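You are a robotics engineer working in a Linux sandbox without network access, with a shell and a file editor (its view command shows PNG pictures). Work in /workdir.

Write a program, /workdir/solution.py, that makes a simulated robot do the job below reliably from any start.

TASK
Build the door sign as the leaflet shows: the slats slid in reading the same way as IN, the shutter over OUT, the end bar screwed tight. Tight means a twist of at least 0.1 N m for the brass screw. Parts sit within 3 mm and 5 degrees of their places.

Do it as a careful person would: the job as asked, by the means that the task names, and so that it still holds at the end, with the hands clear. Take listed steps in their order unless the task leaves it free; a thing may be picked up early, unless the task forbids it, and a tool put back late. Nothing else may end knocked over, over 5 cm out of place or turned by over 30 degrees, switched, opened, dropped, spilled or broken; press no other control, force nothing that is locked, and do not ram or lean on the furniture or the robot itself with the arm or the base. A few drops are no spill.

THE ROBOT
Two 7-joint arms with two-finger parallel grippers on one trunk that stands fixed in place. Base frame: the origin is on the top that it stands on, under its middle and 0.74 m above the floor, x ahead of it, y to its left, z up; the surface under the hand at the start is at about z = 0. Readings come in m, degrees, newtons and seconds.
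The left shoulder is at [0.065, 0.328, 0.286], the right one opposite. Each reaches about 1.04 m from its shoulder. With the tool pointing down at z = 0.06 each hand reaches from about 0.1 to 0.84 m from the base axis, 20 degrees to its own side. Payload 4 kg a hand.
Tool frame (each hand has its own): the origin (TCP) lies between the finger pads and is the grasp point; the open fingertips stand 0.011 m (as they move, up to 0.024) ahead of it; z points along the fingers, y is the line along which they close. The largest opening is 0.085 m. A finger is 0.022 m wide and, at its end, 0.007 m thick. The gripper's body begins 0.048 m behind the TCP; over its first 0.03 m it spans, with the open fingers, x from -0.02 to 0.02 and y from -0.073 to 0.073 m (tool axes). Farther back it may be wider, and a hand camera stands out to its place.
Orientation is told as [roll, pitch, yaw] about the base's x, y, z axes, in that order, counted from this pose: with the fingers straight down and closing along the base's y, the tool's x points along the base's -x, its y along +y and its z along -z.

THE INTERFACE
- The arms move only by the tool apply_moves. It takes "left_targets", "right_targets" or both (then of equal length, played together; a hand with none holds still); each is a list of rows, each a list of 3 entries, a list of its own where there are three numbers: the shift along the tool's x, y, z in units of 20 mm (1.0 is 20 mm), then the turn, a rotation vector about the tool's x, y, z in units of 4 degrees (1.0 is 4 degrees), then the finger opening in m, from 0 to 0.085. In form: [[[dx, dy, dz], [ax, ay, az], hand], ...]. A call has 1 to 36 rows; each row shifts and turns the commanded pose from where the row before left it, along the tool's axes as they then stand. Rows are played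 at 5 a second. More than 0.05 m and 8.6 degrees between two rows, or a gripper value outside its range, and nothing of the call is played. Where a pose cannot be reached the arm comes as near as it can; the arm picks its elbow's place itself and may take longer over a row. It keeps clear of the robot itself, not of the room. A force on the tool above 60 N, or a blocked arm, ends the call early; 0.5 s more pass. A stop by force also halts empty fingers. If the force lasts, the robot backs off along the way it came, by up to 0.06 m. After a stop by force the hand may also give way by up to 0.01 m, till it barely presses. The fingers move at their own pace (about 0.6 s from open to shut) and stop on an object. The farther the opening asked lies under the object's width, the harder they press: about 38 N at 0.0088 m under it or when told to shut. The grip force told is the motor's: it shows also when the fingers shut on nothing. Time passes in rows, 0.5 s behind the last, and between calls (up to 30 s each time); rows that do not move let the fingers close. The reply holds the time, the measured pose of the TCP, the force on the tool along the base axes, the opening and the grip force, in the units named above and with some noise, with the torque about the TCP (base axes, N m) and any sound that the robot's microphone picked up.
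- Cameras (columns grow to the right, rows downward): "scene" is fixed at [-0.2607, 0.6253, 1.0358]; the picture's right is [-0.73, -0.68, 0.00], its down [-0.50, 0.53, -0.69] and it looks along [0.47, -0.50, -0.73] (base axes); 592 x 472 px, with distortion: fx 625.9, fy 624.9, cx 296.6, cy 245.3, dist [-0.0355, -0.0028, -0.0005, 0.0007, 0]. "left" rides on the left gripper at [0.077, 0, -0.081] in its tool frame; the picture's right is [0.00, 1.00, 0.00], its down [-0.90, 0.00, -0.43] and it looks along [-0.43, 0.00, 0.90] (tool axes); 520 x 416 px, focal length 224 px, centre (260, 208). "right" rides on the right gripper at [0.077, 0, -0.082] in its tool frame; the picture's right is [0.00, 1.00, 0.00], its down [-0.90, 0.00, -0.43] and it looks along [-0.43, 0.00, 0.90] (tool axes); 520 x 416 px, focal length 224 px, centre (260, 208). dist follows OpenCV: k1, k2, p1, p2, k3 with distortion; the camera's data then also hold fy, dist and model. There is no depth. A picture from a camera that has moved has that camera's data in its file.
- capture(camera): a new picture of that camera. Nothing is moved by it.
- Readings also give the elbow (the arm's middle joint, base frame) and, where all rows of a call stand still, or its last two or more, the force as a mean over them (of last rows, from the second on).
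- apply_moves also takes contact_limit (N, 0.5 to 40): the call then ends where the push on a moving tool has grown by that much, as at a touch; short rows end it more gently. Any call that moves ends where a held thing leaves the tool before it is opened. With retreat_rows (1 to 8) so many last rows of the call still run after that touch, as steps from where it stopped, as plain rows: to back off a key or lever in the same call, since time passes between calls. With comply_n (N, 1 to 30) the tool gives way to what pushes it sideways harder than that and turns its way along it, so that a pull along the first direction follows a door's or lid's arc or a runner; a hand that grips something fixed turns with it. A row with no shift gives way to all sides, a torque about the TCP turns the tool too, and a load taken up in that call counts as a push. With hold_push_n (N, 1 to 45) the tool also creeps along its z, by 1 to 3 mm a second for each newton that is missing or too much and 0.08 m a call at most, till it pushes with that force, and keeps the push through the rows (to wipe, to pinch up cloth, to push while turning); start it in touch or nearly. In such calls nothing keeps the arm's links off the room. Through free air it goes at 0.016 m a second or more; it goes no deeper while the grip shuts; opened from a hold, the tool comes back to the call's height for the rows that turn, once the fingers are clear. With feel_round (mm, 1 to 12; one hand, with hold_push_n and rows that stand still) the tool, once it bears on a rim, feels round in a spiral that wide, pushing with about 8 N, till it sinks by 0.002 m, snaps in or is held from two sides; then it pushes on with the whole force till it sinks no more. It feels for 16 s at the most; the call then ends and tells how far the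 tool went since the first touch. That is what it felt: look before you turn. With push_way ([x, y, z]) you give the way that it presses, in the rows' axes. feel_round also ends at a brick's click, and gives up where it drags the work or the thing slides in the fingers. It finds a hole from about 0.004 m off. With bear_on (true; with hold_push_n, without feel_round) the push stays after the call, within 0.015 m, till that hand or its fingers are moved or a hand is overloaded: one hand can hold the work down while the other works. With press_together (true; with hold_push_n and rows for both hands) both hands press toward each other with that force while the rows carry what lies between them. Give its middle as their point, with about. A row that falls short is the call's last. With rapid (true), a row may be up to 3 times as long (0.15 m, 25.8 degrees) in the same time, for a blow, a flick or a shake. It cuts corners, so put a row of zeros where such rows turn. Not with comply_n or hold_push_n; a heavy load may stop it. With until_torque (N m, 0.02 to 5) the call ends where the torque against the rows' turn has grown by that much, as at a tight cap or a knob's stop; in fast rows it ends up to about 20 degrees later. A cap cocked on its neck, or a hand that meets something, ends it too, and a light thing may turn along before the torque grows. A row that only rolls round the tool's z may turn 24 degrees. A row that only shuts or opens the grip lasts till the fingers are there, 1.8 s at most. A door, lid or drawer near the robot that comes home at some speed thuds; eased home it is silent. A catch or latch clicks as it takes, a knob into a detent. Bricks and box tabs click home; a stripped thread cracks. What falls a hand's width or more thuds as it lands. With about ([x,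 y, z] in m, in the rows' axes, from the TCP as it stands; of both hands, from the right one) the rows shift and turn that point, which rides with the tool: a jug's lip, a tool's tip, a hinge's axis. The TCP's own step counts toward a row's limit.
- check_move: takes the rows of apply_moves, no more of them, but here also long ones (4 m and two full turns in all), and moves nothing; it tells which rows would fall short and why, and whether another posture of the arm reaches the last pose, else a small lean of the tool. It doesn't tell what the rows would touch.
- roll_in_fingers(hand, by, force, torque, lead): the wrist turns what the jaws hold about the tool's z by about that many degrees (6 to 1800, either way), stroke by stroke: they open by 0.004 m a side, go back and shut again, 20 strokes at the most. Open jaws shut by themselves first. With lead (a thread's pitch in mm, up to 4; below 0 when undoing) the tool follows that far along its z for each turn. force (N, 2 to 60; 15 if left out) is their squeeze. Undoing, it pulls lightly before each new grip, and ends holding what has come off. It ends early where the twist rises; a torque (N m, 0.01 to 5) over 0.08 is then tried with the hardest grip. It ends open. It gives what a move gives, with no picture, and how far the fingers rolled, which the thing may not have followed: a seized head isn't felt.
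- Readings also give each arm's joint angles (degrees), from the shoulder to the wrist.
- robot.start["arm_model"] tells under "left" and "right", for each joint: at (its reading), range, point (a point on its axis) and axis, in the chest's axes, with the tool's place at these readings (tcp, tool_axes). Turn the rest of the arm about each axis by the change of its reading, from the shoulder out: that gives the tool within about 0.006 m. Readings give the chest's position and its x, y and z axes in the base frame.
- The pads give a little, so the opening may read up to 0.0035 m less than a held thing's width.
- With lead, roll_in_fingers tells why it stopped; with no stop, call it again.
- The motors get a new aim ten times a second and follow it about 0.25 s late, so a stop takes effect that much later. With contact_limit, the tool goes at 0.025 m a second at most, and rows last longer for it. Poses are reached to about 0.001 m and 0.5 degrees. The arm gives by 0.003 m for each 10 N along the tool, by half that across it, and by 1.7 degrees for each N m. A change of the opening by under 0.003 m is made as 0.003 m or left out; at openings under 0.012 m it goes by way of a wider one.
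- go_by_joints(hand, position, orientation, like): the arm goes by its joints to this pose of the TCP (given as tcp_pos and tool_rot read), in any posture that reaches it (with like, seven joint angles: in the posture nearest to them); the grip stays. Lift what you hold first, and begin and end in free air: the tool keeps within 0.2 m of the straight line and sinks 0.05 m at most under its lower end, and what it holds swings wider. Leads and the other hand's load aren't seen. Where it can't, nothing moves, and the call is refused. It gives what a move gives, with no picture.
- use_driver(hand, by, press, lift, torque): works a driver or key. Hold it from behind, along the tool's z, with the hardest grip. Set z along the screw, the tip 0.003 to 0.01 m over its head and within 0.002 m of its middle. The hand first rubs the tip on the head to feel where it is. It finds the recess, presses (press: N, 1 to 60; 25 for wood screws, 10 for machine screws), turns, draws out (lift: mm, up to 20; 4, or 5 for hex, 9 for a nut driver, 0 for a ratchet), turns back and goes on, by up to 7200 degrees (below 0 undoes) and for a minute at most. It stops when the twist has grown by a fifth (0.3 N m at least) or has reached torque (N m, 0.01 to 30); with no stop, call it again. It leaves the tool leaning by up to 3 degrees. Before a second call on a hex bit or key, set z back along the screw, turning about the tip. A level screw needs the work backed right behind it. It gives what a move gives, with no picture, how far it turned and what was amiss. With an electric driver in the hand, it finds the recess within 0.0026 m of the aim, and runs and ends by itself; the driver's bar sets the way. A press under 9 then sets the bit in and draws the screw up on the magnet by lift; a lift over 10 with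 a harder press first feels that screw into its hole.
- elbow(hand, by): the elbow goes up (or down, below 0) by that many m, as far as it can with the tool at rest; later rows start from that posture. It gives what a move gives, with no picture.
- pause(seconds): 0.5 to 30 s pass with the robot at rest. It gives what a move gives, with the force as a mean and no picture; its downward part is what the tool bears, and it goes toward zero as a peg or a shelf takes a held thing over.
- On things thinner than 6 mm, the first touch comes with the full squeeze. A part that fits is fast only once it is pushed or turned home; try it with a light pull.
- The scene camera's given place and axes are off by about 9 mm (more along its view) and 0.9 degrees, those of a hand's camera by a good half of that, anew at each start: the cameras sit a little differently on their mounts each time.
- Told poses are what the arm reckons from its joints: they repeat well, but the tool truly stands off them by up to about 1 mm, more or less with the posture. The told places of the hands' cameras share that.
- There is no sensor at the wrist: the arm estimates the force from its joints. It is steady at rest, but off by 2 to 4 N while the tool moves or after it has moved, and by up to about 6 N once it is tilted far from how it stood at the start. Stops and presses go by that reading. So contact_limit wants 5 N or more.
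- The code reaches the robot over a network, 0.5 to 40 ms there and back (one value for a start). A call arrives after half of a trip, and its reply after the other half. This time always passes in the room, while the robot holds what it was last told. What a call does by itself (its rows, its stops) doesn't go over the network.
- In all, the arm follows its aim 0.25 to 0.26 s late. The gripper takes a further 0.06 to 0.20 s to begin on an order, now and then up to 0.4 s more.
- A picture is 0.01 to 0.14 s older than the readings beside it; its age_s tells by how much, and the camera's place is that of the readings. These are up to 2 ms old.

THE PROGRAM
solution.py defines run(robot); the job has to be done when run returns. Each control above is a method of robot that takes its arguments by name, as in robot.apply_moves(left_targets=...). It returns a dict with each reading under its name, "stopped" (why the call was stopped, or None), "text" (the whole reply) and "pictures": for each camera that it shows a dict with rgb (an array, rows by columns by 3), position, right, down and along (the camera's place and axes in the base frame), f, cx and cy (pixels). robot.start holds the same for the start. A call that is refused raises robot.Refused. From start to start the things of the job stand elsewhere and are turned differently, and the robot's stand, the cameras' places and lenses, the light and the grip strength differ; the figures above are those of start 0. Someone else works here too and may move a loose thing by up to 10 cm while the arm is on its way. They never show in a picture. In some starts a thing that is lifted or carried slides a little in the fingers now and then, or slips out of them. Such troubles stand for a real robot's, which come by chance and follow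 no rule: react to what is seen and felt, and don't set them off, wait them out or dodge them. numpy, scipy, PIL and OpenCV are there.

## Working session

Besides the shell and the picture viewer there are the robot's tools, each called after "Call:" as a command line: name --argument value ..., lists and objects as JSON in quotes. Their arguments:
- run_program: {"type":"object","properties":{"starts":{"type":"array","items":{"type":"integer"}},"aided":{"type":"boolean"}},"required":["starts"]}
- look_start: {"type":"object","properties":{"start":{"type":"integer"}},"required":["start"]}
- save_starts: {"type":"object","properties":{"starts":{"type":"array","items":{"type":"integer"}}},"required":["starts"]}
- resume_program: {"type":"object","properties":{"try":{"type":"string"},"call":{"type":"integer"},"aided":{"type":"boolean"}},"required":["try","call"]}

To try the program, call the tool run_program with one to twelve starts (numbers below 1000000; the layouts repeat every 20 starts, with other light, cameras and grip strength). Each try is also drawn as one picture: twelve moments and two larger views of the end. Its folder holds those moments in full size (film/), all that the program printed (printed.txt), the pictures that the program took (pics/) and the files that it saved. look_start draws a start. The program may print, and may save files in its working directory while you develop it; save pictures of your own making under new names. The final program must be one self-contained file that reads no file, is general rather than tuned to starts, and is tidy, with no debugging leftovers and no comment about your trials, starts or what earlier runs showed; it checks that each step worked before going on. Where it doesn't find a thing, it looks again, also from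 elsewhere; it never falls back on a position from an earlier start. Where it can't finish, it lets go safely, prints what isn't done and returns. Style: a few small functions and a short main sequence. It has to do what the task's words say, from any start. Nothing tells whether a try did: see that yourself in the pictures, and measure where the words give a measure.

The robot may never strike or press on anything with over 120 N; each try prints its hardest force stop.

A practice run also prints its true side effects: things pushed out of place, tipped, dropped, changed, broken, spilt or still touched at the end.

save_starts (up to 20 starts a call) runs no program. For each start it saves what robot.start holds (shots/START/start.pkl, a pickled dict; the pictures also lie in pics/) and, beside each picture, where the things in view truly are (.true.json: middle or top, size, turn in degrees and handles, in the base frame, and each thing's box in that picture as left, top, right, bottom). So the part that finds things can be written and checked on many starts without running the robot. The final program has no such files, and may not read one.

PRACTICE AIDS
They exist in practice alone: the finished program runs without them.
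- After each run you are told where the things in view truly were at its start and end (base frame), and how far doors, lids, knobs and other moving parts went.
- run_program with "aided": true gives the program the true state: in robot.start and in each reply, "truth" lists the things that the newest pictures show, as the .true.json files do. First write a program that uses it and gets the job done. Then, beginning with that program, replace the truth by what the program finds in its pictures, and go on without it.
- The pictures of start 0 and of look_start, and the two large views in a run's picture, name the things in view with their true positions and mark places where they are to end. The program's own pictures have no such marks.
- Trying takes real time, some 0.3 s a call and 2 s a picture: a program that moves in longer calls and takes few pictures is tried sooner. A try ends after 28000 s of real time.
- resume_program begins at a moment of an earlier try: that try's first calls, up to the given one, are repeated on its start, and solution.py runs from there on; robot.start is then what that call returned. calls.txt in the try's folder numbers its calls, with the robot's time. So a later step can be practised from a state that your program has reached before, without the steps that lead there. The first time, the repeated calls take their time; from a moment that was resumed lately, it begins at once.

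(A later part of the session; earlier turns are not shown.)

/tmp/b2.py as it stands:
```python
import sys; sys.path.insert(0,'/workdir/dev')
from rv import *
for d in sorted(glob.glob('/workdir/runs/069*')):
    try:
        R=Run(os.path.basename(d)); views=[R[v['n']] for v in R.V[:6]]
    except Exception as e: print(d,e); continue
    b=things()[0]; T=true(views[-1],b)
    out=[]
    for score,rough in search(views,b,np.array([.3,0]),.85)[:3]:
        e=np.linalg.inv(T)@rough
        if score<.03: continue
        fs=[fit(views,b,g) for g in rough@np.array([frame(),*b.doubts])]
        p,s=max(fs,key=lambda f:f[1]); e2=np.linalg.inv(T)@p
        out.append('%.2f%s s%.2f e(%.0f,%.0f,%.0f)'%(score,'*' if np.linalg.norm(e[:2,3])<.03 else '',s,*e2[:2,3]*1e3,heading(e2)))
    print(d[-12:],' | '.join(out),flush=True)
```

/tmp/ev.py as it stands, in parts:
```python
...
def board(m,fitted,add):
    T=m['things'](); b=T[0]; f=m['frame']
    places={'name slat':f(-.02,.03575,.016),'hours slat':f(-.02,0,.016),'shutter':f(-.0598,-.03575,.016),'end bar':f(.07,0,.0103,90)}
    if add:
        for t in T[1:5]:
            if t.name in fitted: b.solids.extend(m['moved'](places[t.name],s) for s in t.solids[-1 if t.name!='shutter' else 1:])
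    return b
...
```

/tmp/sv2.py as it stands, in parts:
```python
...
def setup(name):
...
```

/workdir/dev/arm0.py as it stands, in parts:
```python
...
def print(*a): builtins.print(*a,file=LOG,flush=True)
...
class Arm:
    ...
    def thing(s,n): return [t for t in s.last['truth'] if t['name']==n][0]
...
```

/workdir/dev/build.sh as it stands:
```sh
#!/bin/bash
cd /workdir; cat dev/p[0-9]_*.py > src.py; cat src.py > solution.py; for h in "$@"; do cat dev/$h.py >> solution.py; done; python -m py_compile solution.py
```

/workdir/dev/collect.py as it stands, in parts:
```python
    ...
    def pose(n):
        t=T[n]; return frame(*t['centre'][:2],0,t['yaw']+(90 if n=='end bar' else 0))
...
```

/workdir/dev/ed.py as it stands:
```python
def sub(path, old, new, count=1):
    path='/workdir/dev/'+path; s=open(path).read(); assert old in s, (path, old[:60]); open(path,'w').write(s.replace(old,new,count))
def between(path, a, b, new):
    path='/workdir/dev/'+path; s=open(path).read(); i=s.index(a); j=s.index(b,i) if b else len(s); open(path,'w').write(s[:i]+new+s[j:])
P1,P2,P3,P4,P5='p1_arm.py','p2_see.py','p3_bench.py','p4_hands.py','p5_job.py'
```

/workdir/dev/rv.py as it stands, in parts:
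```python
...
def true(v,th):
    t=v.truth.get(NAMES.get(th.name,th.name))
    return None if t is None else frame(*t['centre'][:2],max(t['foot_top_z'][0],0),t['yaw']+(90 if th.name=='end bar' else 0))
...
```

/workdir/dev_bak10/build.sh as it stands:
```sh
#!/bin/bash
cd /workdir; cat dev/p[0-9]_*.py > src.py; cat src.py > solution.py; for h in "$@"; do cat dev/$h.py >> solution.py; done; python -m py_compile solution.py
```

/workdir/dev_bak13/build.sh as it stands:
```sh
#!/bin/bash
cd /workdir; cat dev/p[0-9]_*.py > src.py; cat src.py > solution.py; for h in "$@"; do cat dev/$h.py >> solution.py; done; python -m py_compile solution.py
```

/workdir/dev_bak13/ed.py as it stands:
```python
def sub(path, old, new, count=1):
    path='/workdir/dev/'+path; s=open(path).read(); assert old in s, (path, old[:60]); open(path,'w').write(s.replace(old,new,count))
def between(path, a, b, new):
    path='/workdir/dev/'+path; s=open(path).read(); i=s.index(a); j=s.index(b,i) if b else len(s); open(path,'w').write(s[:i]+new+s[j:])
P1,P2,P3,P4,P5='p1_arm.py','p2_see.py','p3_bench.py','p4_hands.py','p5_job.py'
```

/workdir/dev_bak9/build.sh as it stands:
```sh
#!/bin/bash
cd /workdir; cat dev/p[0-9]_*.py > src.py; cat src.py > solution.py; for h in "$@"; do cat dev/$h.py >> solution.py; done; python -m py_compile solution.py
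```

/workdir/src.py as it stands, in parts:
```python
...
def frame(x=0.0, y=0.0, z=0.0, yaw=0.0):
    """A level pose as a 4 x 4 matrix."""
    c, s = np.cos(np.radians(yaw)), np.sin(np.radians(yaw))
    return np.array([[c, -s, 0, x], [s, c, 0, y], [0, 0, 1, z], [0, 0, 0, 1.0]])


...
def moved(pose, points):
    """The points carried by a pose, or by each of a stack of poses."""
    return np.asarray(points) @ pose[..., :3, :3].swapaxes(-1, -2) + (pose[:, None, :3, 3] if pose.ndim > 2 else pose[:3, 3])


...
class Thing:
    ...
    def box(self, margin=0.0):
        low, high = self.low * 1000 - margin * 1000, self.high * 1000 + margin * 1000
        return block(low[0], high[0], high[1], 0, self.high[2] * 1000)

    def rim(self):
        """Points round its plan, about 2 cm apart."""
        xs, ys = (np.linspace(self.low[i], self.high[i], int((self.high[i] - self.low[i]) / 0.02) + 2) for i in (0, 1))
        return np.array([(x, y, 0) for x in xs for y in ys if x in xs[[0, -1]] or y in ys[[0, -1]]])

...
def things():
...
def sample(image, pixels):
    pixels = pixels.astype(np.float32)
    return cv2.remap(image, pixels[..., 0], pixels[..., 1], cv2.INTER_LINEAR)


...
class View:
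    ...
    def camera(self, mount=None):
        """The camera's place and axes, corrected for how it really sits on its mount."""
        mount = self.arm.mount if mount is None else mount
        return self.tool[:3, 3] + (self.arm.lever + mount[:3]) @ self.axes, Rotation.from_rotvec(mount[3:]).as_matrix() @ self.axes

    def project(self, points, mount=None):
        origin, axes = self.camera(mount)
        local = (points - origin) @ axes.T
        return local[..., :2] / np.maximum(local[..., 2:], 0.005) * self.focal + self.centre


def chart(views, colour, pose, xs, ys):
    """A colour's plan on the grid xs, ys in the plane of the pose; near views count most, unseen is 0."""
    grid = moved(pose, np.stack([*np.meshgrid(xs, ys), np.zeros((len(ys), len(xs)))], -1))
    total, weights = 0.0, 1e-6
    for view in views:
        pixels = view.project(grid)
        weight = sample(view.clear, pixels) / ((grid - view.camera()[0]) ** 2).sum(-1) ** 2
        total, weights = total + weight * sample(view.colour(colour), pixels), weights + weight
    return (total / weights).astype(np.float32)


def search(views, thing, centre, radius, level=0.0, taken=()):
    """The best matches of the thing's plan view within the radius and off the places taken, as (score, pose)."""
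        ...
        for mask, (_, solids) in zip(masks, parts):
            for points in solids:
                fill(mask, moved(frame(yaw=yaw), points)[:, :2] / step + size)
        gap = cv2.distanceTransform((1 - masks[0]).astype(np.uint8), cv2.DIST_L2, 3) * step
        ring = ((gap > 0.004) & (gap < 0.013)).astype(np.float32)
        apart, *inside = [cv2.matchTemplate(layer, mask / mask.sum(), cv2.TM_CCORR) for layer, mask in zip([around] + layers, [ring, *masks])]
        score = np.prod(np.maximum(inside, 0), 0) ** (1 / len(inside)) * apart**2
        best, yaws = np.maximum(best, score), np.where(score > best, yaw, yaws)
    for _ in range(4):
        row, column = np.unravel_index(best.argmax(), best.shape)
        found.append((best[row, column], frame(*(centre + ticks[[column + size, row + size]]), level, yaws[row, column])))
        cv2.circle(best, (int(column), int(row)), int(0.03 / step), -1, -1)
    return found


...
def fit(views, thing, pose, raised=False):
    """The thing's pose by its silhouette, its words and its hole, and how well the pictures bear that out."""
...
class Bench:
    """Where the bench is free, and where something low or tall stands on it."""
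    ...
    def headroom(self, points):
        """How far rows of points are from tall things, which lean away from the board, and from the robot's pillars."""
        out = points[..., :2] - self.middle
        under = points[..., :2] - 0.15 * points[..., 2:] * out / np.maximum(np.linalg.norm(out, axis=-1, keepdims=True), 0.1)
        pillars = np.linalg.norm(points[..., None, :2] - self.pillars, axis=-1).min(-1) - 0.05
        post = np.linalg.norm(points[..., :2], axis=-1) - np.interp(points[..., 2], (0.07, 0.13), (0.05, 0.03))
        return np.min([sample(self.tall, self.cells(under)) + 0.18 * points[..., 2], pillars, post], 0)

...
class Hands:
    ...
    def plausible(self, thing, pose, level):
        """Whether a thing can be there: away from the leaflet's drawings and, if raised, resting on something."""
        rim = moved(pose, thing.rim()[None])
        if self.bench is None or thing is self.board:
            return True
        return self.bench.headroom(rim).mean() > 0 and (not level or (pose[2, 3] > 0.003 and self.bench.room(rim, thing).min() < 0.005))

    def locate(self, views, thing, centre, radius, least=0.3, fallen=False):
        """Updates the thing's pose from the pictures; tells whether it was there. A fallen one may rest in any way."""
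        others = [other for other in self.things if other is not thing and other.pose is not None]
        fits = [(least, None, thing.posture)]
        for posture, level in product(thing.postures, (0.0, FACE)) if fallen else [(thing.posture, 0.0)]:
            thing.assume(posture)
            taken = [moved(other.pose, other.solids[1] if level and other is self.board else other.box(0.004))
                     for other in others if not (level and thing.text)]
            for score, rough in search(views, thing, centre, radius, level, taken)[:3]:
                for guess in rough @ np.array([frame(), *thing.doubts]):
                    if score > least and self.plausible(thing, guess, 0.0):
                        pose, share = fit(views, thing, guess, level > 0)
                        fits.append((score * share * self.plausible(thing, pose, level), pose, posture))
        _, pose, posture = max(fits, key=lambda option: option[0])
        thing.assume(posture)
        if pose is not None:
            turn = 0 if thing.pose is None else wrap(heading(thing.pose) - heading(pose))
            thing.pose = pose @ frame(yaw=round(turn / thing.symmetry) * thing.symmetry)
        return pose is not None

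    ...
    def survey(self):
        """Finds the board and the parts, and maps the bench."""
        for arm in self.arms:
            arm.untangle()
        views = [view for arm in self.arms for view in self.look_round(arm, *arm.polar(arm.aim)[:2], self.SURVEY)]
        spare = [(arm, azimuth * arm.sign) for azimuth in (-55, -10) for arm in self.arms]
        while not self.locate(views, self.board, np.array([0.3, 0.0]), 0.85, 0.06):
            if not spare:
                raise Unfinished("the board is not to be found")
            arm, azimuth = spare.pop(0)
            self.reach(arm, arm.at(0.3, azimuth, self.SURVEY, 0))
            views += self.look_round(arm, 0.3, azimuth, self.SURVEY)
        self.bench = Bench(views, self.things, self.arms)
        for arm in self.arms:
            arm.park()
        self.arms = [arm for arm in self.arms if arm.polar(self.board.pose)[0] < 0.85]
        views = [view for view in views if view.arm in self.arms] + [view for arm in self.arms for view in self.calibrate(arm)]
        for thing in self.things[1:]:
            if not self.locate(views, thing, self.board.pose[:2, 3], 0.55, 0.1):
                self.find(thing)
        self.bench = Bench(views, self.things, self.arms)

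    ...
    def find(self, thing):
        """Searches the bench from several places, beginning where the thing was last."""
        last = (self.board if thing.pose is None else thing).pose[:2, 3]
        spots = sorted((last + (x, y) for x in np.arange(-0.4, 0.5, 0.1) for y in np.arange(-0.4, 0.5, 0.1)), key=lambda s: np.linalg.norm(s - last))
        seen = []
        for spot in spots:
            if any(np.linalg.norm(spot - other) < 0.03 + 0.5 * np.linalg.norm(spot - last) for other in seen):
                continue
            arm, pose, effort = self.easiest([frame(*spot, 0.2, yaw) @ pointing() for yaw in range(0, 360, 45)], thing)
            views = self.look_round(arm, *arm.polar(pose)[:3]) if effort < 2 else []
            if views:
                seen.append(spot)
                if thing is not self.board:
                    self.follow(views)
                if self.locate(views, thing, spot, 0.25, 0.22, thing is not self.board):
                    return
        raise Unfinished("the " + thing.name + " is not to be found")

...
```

```bash
cd /tmp; cat > sv3.py <<'E'
import os; os.environ['OMP_NUM_THREADS']='1'
from sv2 import *
from multiprocessing import Pool
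cv2.setNumThreads(1)
def one(d):
    try: r=setup(os.path.basename(d))
    except Exception as e: return d+' '+str(e)
    if r is None: return d+' none'
    h,views=r; out=[]
    for th in h.things[1:]:
        T=true(views[-1],th)
        others=[o for o in h.things if o is not th and o.pose is not None]
        taken=[moved(o.pose,o.box(.004)) for o in others]
        good,bad=(0,0),(0,0)
        for score,rough in search(views,th,h.board.pose[:2,3],.55,0,taken)[:3]:
            for g in rough@np.array([frame(),*th.doubts]):
                if score>.05 and h.plausible(th,g,0.):
                    p,s=fit(views,th,g); v=(score*s*h.plausible(th,p,0),score)
                    if np.linalg.norm((p-T)[:2,3])<.035: good=max(good,v)
                    else: bad=max(bad,v)
        th.pose=T
        out.append('%s %.2f(%.2f)/%.2f(%.2f)'%(th.name[:2]+th.name[-1],*good,*bad))
    return d[-12:]+' '+' | '.join(out)
if __name__=='__main__':
    ds=sorted(glob.glob('/workdir/runs/069*'))+sorted(glob.glob('/workdir/runs/06[45]*'))
    seen=set(); keep=[]
    for d in ds:
        k=int(d.split('start')[1].split('_')[0])%20
        if k not in seen and os.path.exists(d+'/views.pkl'): seen.add(k); keep.append(d)
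    with Pool(2) as P:
        for l in P.imap(one,keep): print(l,flush=True)
E
time python3 sv3.py
```

```text
069_start122 nat 0.59(0.63)/0.00(0.00) | hot 0.77(0.82)/0.00(0.00) | shr 0.46(0.64)/0.16(0.54) | enr 0.42(0.76)/0.00(0.00) | scw 0.38(0.55)/0.00(0.00) | scr 0.32(0.49)/0.08(0.27)
069_start123 nat 0.71(0.77)/0.00(0.00) | hot 0.76(0.81)/0.00(0.00) | shr 0.52(0.70)/0.22(0.54) | enr 0.55(0.91)/0.00(0.00) | scw 0.65(0.79)/0.00(0.00) | scr 0.38(0.53)/0.09(0.29)
069_start124 nat 0.62(0.70)/0.00(0.00) | hot 0.76(0.84)/0.00(0.00) | shr 0.61(0.83)/0.16(0.56) | enr 0.47(0.77)/0.00(0.00) | scw 0.61(0.69)/0.00(0.00) | scr 0.34(0.54)/0.10(0.31)
069_start125 nat 0.59(0.66)/0.00(0.00) | hot 0.64(0.69)/0.00(0.00) | shr 0.53(0.63)/0.19(0.51) | enr 0.53(0.88)/0.00(0.00) | scw 0.62(0.68)/0.19(0.42) | scr 0.37(0.49)/0.09(0.28)
069_start127 nat 0.72(0.75)/0.00(0.00) | hot 0.70(0.75)/0.00(0.00) | shr 0.67(0.86)/0.09(0.47) | enr 0.31(0.81)/0.12(0.54) | scw 0.63(0.77)/0.00(0.00) | scr 0.32(0.46)/0.06(0.21)
069_start133 nat 0.67(0.71)/0.00(0.00) | hot 0.82(0.88)/0.00(0.00) | shr 0.71(0.83)/0.12(0.49) | enr 0.38(0.70)/0.00(0.00) | scw 0.61(0.73)/0.00(0.00) | scr 0.30(0.50)/0.08(0.24)
069_start141 nat 0.57(0.63)/0.25(0.41) | hot 0.82(0.84)/0.00(0.00) | shr 0.00(0.00)/0.15(0.43) | enr 0.45(0.76)/0.16(0.47) | scw 0.00(0.00)/0.00(0.00) | scr 0.39(0.51)/0.08(0.24)
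069_start146 nat 0.64(0.70)/0.00(0.00) | hot 0.78(0.85)/0.00(0.00) | shr 0.74(0.83)/0.09(0.45) | enr 0.32(0.73)/0.00(0.00) | scw 0.61(0.78)/0.00(0.00) | scr 0.33(0.51)/0.07(0.26)
069_start149 nat 0.74(0.78)/0.00(0.00) | hot 0.69(0.74)/0.00(0.00) | shr 0.82(0.88)/0.18(0.52) | enr 0.64(0.92)/0.00(0.00) | scw 0.64(0.69)/0.00(0.00) | scr 0.34(0.49)/0.09(0.33)
069_start150 nat 0.69(0.73)/0.00(0.00) | hot 0.82(0.87)/0.00(0.00) | shr 0.56(0.71)/0.16(0.53) | enr 0.41(0.76)/0.00(0.00) | scw 0.64(0.71)/0.00(0.00) | scr 0.31(0.51)/0.11(0.33)
069_start154 nat 0.58(0.63)/0.00(0.00) | hot 0.79(0.84)/0.00(0.00) | shr 0.62(0.77)/0.13(0.48) | enr 0.37(0.64)/0.00(0.00) | scw 0.68(0.73)/0.10(0.29) | scr 0.30(0.48)/0.08(0.30)
069_start158 nat 0.70(0.75)/0.00(0.00) | hot 0.70(0.75)/0.00(0.00) | shr 0.69(0.79)/0.17(0.52) | enr 0.68(0.91)/0.00(0.00) | scw 0.54(0.64)/0.00(0.00) | scr 0.33(0.49)/0.08(0.28)
064_start100 nat 0.72(0.78)/0.00(0.00) | hot 0.72(0.78)/0.00(0.00) | shr 0.76(0.81)/0.11(0.48) | enr 0.62(0.93)/0.24(0.60) | scw 0.53(0.63)/0.00(0.00) | scr 0.27(0.48)/0.07(0.27)
064_start115 nat 0.74(0.78)/0.00(0.00) | hot 0.70(0.76)/0.00(0.00) | shr 0.71(0.88)/0.19(0.51) | enr 0.49(0.91)/0.00(0.00) | scw 0.71(0.81)/0.00(0.00) | scr 0.30(0.51)/0.08(0.24)
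064_start116 nat 0.66(0.70)/0.00(0.00) | hot 0.77(0.82)/0.22(0.46) | shr 0.85(0.89)/0.18(0.47) | enr 0.59(0.89)/0.00(0.00) | scw 0.68(0.77)/0.00(0.00) | scr 0.28(0.41)/0.08(0.29)
064_start119 nat 0.73(0.78)/0.00(0.00) | hot 0.79(0.86)/0.00(0.00) | shr 0.60(0.71)/0.14(0.52) | enr 0.47(0.89)/0.00(0.00) | scw 0.62(0.69)/0.00(0.00) | scr 0.27(0.43)/0.06(0.21)
065_start128 nat 0.68(0.72)/0.00(0.00) | hot 0.71(0.75)/0.00(0.00) | shr 0.70(0.76)/0.24(0.53) | enr 0.61(0.95)/0.00(0.00) | scw 0.64(0.68)/0.09(0.40) | scr 0.42(0.62)/0.09(0.30)
065_start131 nat 0.66(0.70)/0.00(0.00) | hot 0.76(0.82)/0.00(0.00) | shr 0.65(0.76)/0.18(0.55) | enr 0.77(0.94)/0.26(0.57) | scw 0.58(0.71)/0.00(0.00) | scr 0.28(0.47)/0.13(0.39)
065_start132 nat 0.76(0.80)/0.00(0.00) | hot 0.77(0.84)/0.34(0.57) | shr 0.62(0.77)/0.00(0.00) | enr 0.29(0.66)/0.14(0.43) | scw 0.63(0.76)/0.00(0.00) | scr 0.39(0.55)/0.08(0.30)
065_start137 nat 0.74(0.78)/0.00(0.00) | hot 0.77(0.81)/0.00(0.00) | shr 0.71(0.80)/0.13(0.44) | enr 0.49(0.78)/0.00(0.00) | scw 0.63(0.74)/0.11(0.31) | scr 0.35(0.56)/0.10(0.30)
real	2m46.572s
user	5m22.664s
sys	0m5.996s
```

```bash
cd /tmp; cat > sv4.py <<'E'
from sv2 import *
h,views=setup('069_start141')
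b1=h.bench; b2=Bench(views,h.things,h.arms)
for th in h.things[1:]:
    T=true(views[-1],th); rim=moved(T,th.rim()[None])
    print(th.name,T[:2,3].round(3),b1.headroom(rim).mean().round(3),b2.headroom(rim).mean().round(3),[(round(float(s),2),(p[:2,3]).round(3).tolist()) for s,p in search(views,th,h.board.pose[:2,3],.55,0,[moved(h.board.pose,h.board.box(.004))])[:3]])
t=np.arange(-.7,.7,.002)
im=[]
for b in (b1,b2):
    im.append(cv2.resize(np.dstack([(b.low>0)*255,(b.tall>0)*255,(b.tall>0)*255]).astype(np.uint8),(700,700),interpolation=0))
cv2.imwrite('/tmp/o.png',np.hstack(im))
E
python3 sv4.py
```

```text
name slat [ 0.4 -0.4] 0.083 0.091 [(0.63, [0.43, -0.448]), (0.49, [0.442, -0.412]), (0.41, [0.422, -0.478])]
hours slat [ 0.3 -0.6] 0.201 0.116 [(0.84, [0.3, -0.578]), (0.62, [0.304, -0.608]), (0.52, [0.298, -0.548])]
shutter [ 0.4 -0.6] 0.072 0.037 [(0.43, [0.316, -0.432]), (0.4, [0.34, -0.412]), (0.35, [0.632, -0.914])]
end bar [ 0.3 -0.4] 0.187 0.193 [(0.76, [0.324, -0.428]), (0.48, [0.346, -0.406]), (0.47, [0.3, -0.45])]
screw [ 0.4 -0.8] 0.137 0.141 [(0.59, [0.2, -1.118]), (0.59, [0.29, -1.078]), (0.58, [0.2, -1.026])]
screwdriver [ 0.3 -0.3] 0.116 0.104 [(0.51, [0.34, -0.3]), (0.24, [0.444, -0.32]), (0.2, [0.424, -0.352])]
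```

View /tmp/o.png

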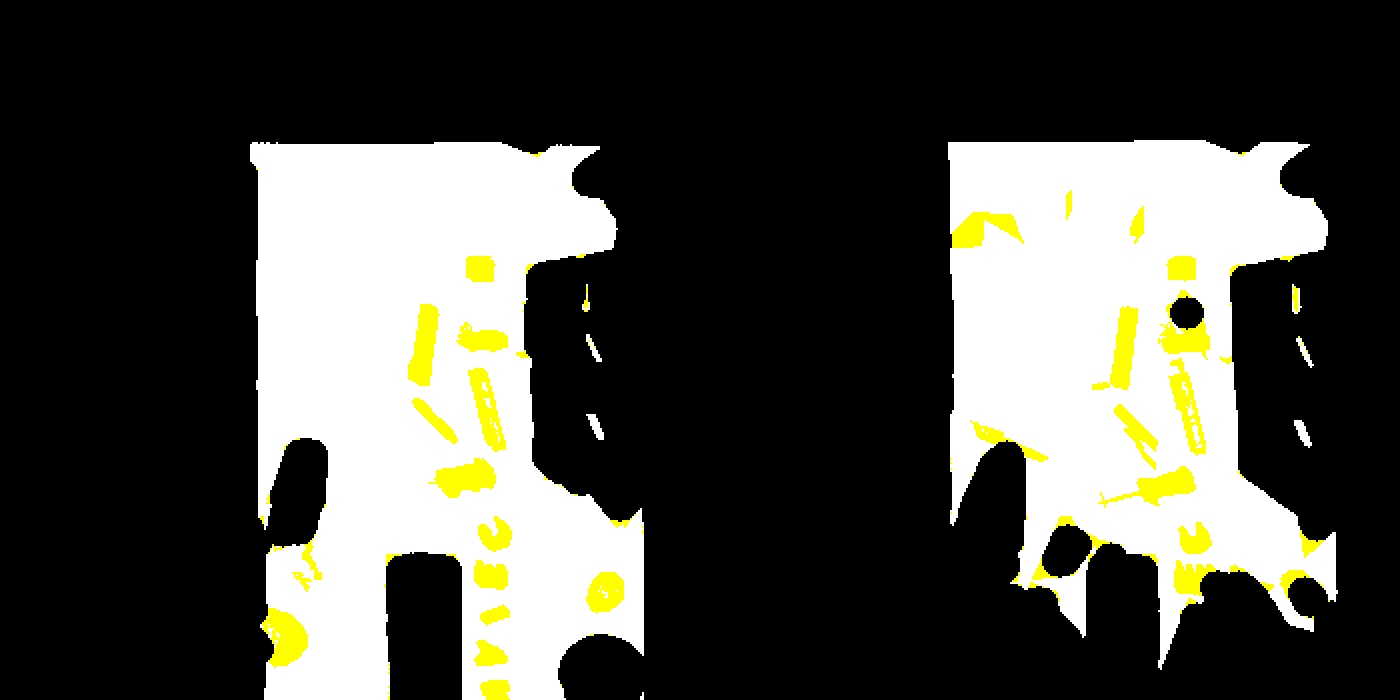

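```bash
cd /workdir/dev; cat > e.py <<'E'
from ed import *
sub(P2,'''        pixels = view.project(grid)
        weight = sample(view.clear, pixels) / ((grid - view.camera()[0]) ** 2).sum(-1) ** 2
''','''        pixels, rays = view.project(grid), grid - view.camera()[0]
        weight = sample(view.clear, pixels) * rays[..., 2] ** 2 / (rays**2).sum(-1) ** 3
''')
sub(P2,'near views count most','near and steep views count most')
sub(P2,'''    for _ in range(4):
        row, column''','''    for _ in range(16):
        row, column''')
sub(P4,'''            for score, rough in search(views, thing, centre, radius, level, taken)[:3]:
                for guess in rough @ np.array([frame(), *thing.doubts]):
                    if score > least and self.plausible(thing, guess, 0.0):
                        pose, share = fit(views, thing, guess, level > 0)
                        fits.append((score * share * self.plausible(thing, pose, level), pose, posture))
''','''            matches = search(views, thing, centre, radius, level, taken)
            for score, rough in [(score, rough) for score, rough in matches if score > least and self.plausible(thing, rough, 0.0)][:3]:
                for guess in rough @ np.array([frame(), *thing.doubts]):
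                    pose, share = fit(views, thing, guess, level > 0)
                    fits.append((score * share * self.plausible(thing, pose, level), pose, posture))
''')
sub(P4,'''        for thing in self.things[1:]:
            if not self.locate(views, thing, self.board.pose[:2, 3], 0.55, 0.1):
                self.find(thing)
''','''        for thing in [thing for thing in self.things[1:] if not self.locate(views, thing, self.board.pose[:2, 3], 0.55, 0.24)]:
            self.find(thing)
''')
sub(P4,'''0.25, 0.22, thing is not self.board):''','''0.25, 0.22, thing is not self.board and thing.home is not None):''')
E
python3 e.py; cd ..; dev/build.sh log; cd /tmp; sed -i 's/for score,rough in search(views,th,h.board.pose\[:2,3\],.55,0,taken)\[:3\]:/for score,rough in [m for m in search(views,th,h.board.pose[:2,3],.55,0,taken) if h.plausible(th,m[1],0.)][:3]:/' sv3.py; time python3 sv3.py; python3 sv4.py | cut -c1-200; python3 b2.py
```

```text
069_start122 nat 0.63(0.67)/0.00(0.00) | hot 0.77(0.82)/0.00(0.00) | shr 0.49(0.68)/0.17(0.50) | enr 0.45(0.82)/0.00(0.00) | scw 0.44(0.64)/0.12(0.24) | scr 0.39(0.60)/0.08(0.29)
069_start123 nat 0.76(0.81)/0.00(0.00) | hot 0.75(0.81)/0.00(0.00) | shr 0.54(0.74)/0.22(0.54) | enr 0.56(0.93)/0.00(0.00) | scw 0.62(0.75)/0.00(0.00) | scr 0.39(0.55)/0.10(0.32)
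069_start124 nat 0.66(0.75)/0.00(0.00) | hot 0.75(0.83)/0.00(0.00) | shr 0.62(0.85)/0.19(0.46) | enr 0.52(0.84)/0.00(0.00) | scw 0.64(0.72)/0.11(0.25) | scr 0.38(0.59)/0.11(0.34)
069_start125 nat 0.65(0.72)/0.00(0.00) | hot 0.64(0.69)/0.00(0.00) | shr 0.53(0.63)/0.20(0.51) | enr 0.53(0.89)/0.00(0.00) | scw 0.66(0.71)/0.19(0.43) | scr 0.44(0.59)/0.10(0.31)
069_start127 nat 0.75(0.79)/0.00(0.00) | hot 0.71(0.76)/0.00(0.00) | shr 0.68(0.88)/0.08(0.47) | enr 0.31(0.82)/0.12(0.54) | scw 0.61(0.75)/0.10(0.23) | scr 0.37(0.53)/0.07(0.26)
069_start133 nat 0.71(0.76)/0.00(0.00) | hot 0.83(0.89)/0.00(0.00) | shr 0.73(0.86)/0.13(0.45) | enr 0.38(0.72)/0.00(0.00) | scw 0.56(0.66)/0.12(0.24) | scr 0.32(0.53)/0.09(0.26)
069_start141 nat 0.72(0.77)/0.33(0.53) | hot 0.81(0.83)/0.00(0.00) | shr 0.27(0.38)/0.17(0.48) | enr 0.48(0.82)/0.18(0.51) | scw 0.47(0.48)/0.16(0.28) | scr 0.40(0.53)/0.08(0.25)
069_start146 nat 0.73(0.80)/0.00(0.00) | hot 0.79(0.85)/0.00(0.00) | shr 0.74(0.84)/0.12(0.44) | enr 0.32(0.73)/0.00(0.00) | scw 0.62(0.79)/0.06(0.30) | scr 0.39(0.59)/0.08(0.29)
069_start149 nat 0.76(0.81)/0.00(0.00) | hot 0.70(0.74)/0.00(0.00) | shr 0.84(0.90)/0.16(0.50) | enr 0.65(0.93)/0.00(0.00) | scw 0.66(0.69)/0.11(0.22) | scr 0.36(0.53)/0.10(0.35)
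069_start150 nat 0.73(0.77)/0.00(0.00) | hot 0.82(0.87)/0.00(0.00) | shr 0.56(0.71)/0.17(0.54) | enr 0.44(0.82)/0.20(0.53) | scw 0.61(0.68)/0.06(0.24) | scr 0.34(0.58)/0.11(0.35)
069_start154 nat 0.73(0.79)/0.00(0.00) | hot 0.80(0.85)/0.00(0.00) | shr 0.67(0.82)/0.15(0.46) | enr 0.37(0.66)/0.00(0.00) | scw 0.68(0.74)/0.09(0.26) | scr 0.32(0.53)/0.08(0.33)
069_start158 nat 0.76(0.80)/0.00(0.00) | hot 0.70(0.74)/0.00(0.00) | shr 0.70(0.80)/0.17(0.53) | enr 0.69(0.92)/0.00(0.00) | scw 0.55(0.65)/0.09(0.19) | scr 0.35(0.53)/0.08(0.30)
064_start100 nat 0.79(0.85)/0.00(0.00) | hot 0.71(0.77)/0.00(0.00) | shr 0.81(0.86)/0.11(0.49) | enr 0.62(0.93)/0.24(0.60) | scw 0.52(0.62)/0.05(0.24) | scr 0.33(0.58)/0.08(0.30)
064_start115 nat 0.79(0.83)/0.00(0.00) | hot 0.71(0.77)/0.00(0.00) | shr 0.72(0.91)/0.19(0.52) | enr 0.49(0.92)/0.00(0.00) | scw 0.70(0.79)/0.12(0.25) | scr 0.34(0.58)/0.08(0.27)
064_start116 nat 0.65(0.69)/0.00(0.00) | hot 0.75(0.81)/0.21(0.46) | shr 0.88(0.91)/0.18(0.48) | enr 0.60(0.90)/0.00(0.00) | scw 0.69(0.79)/0.10(0.19) | scr 0.31(0.46)/0.08(0.30)
064_start119 nat 0.76(0.80)/0.00(0.00) | hot 0.79(0.87)/0.00(0.00) | shr 0.67(0.80)/0.14(0.55) | enr 0.47(0.89)/0.00(0.00) | scw 0.62(0.69)/0.05(0.22) | scr 0.32(0.50)/0.07(0.24)
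065_start128 nat 0.76(0.80)/0.00(0.00) | hot 0.73(0.77)/0.00(0.00) | shr 0.74(0.79)/0.24(0.52) | enr 0.61(0.95)/0.00(0.00) | scw 0.62(0.66)/0.09(0.36) | scr 0.45(0.66)/0.10(0.32)
065_start131 nat 0.72(0.77)/0.00(0.00) | hot 0.75(0.82)/0.00(0.00) | shr 0.68(0.80)/0.17(0.57) | enr 0.77(0.94)/0.26(0.57) | scw 0.61(0.75)/0.10(0.20) | scr 0.31(0.53)/0.14(0.41)
065_start132 nat 0.79(0.83)/0.00(0.00) | hot 0.76(0.82)/0.34(0.58) | shr 0.64(0.81)/0.00(0.00) | enr 0.29(0.65)/0.14(0.42) | scw 0.62(0.75)/0.07(0.33) | scr 0.42(0.59)/0.08(0.28)
065_start137 nat 0.76(0.80)/0.00(0.00) | hot 0.77(0.81)/0.00(0.00) | shr 0.73(0.82)/0.00(0.00) | enr 0.48(0.76)/0.00(0.00) | scw 0.61(0.72)/0.11(0.31) | scr 0.35(0.57)/0.11(0.33)
name slat [ 0.4 -0.4] 0.083 0.093 [(0.77, [0.432, -0.446]), (0.55, [0.442, -0.414]), (0.53, [0.426, -0.476])]
hours slat [ 0.3 -0.6] 0.203 0.215 [(0.83, [0.302, -0.58]), (0.6, [0.306, -0.61]), (0.52, [0.298, -0.55])]
shutter [ 0.4 -0.6] 0.073 0.088 [(0.48, [0.316, -0.432]), (0.45, [0.34, -0.412]), (0.38, [0.432, -0.588])]
end bar [ 0.3 -0.4] 0.188 0.198 [(0.82, [0.324, -0.428]), (0.53, [0.346, -0.406]), (0.51, [0.3, -0.45])]
screw [ 0.4 -0.8] 0.137 0.141 [(0.59, [0.2, -1.118]), (0.59, [0.29, -1.078]), (0.58, [0.2, -1.026])]
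screwdriver [ 0.3 -0.3] 0.117 0.108 [(0.53, [0.34, -0.3]), (0.25, [0.444, -0.32]), (0.2, [0.424, -0.352])]
069_start122 0.48* s0.50 e(-4,-5,-1) | 0.28* s0.50 e(-4,-5,-1) | 0.24 s0.18 e(-60,-56,90)
069_start123 0.39* s0.48 e(3,-6,1) | 0.23* s0.48 e(3,-6,1) | 0.22 s0.48 e(2,-6,1)
069_start124 0.59* s0.48 e(-0,4,-1) | 0.33 s0.48 e(-0,4,-1) | 0.25* s0.38 e(-0,2,2)
069_start125 0.27* s0.38 e(11,-15,-0) | 0.20 s0.16 e(14,-15,9) | 0.19 s0.14 e(-40,-69,90)
069_start127 0.55* s0.54 e(-3,-4,-1) | 0.31 s0.54 e(-3,-4,-1) | 0.24* s0.55 e(-3,-4,-1)
069_start133 0.70* s0.55 e(1,-1,0) | 0.27* s0.54 e(1,-1,0) | 0.23* s0.56 e(1,-1,0)
069_start141 0.69* s0.26 e(-8,-1,0) | 0.33 s0.26 e(-8,-1,0) | 0.24* s0.28 e(-9,7,0)
069_start146 0.53* s0.51 e(-2,4,0) | 0.27* s0.51 e(-2,4,0) | 0.22* s0.50 e(-3,4,0)
069_start149 0.49* s0.69 e(-3,-1,1) | 0.29 s0.69 e(-3,-1,1) | 0.24 s0.19 e(-58,-52,91)
069_start150 0.47* s0.44 e(4,2,1) | 0.28* s0.42 e(3,2,1) | 0.21 s0.09 e(45,51,-81)
069_start154 0.45* s0.40 e(4,-6,0) | 0.26* s0.20 e(-1,4,-6) | 0.26 s0.40 e(4,-6,0)
069_start158 0.51* s0.56 e(4,1,0) | 0.27* s0.55 e(4,1,0) | 0.24* s0.57 e(4,1,0)
real	2m56.132s
user	5m38.769s
sys	0m7.679s
```

```bash
cd /workdir; rm -rf dev_bak14; cp -r dev dev_bak14; dev/build.sh log; df -h /workdir | tail -1
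```

```text
/dev/vda        252G  6.6G   75G   9% /
```

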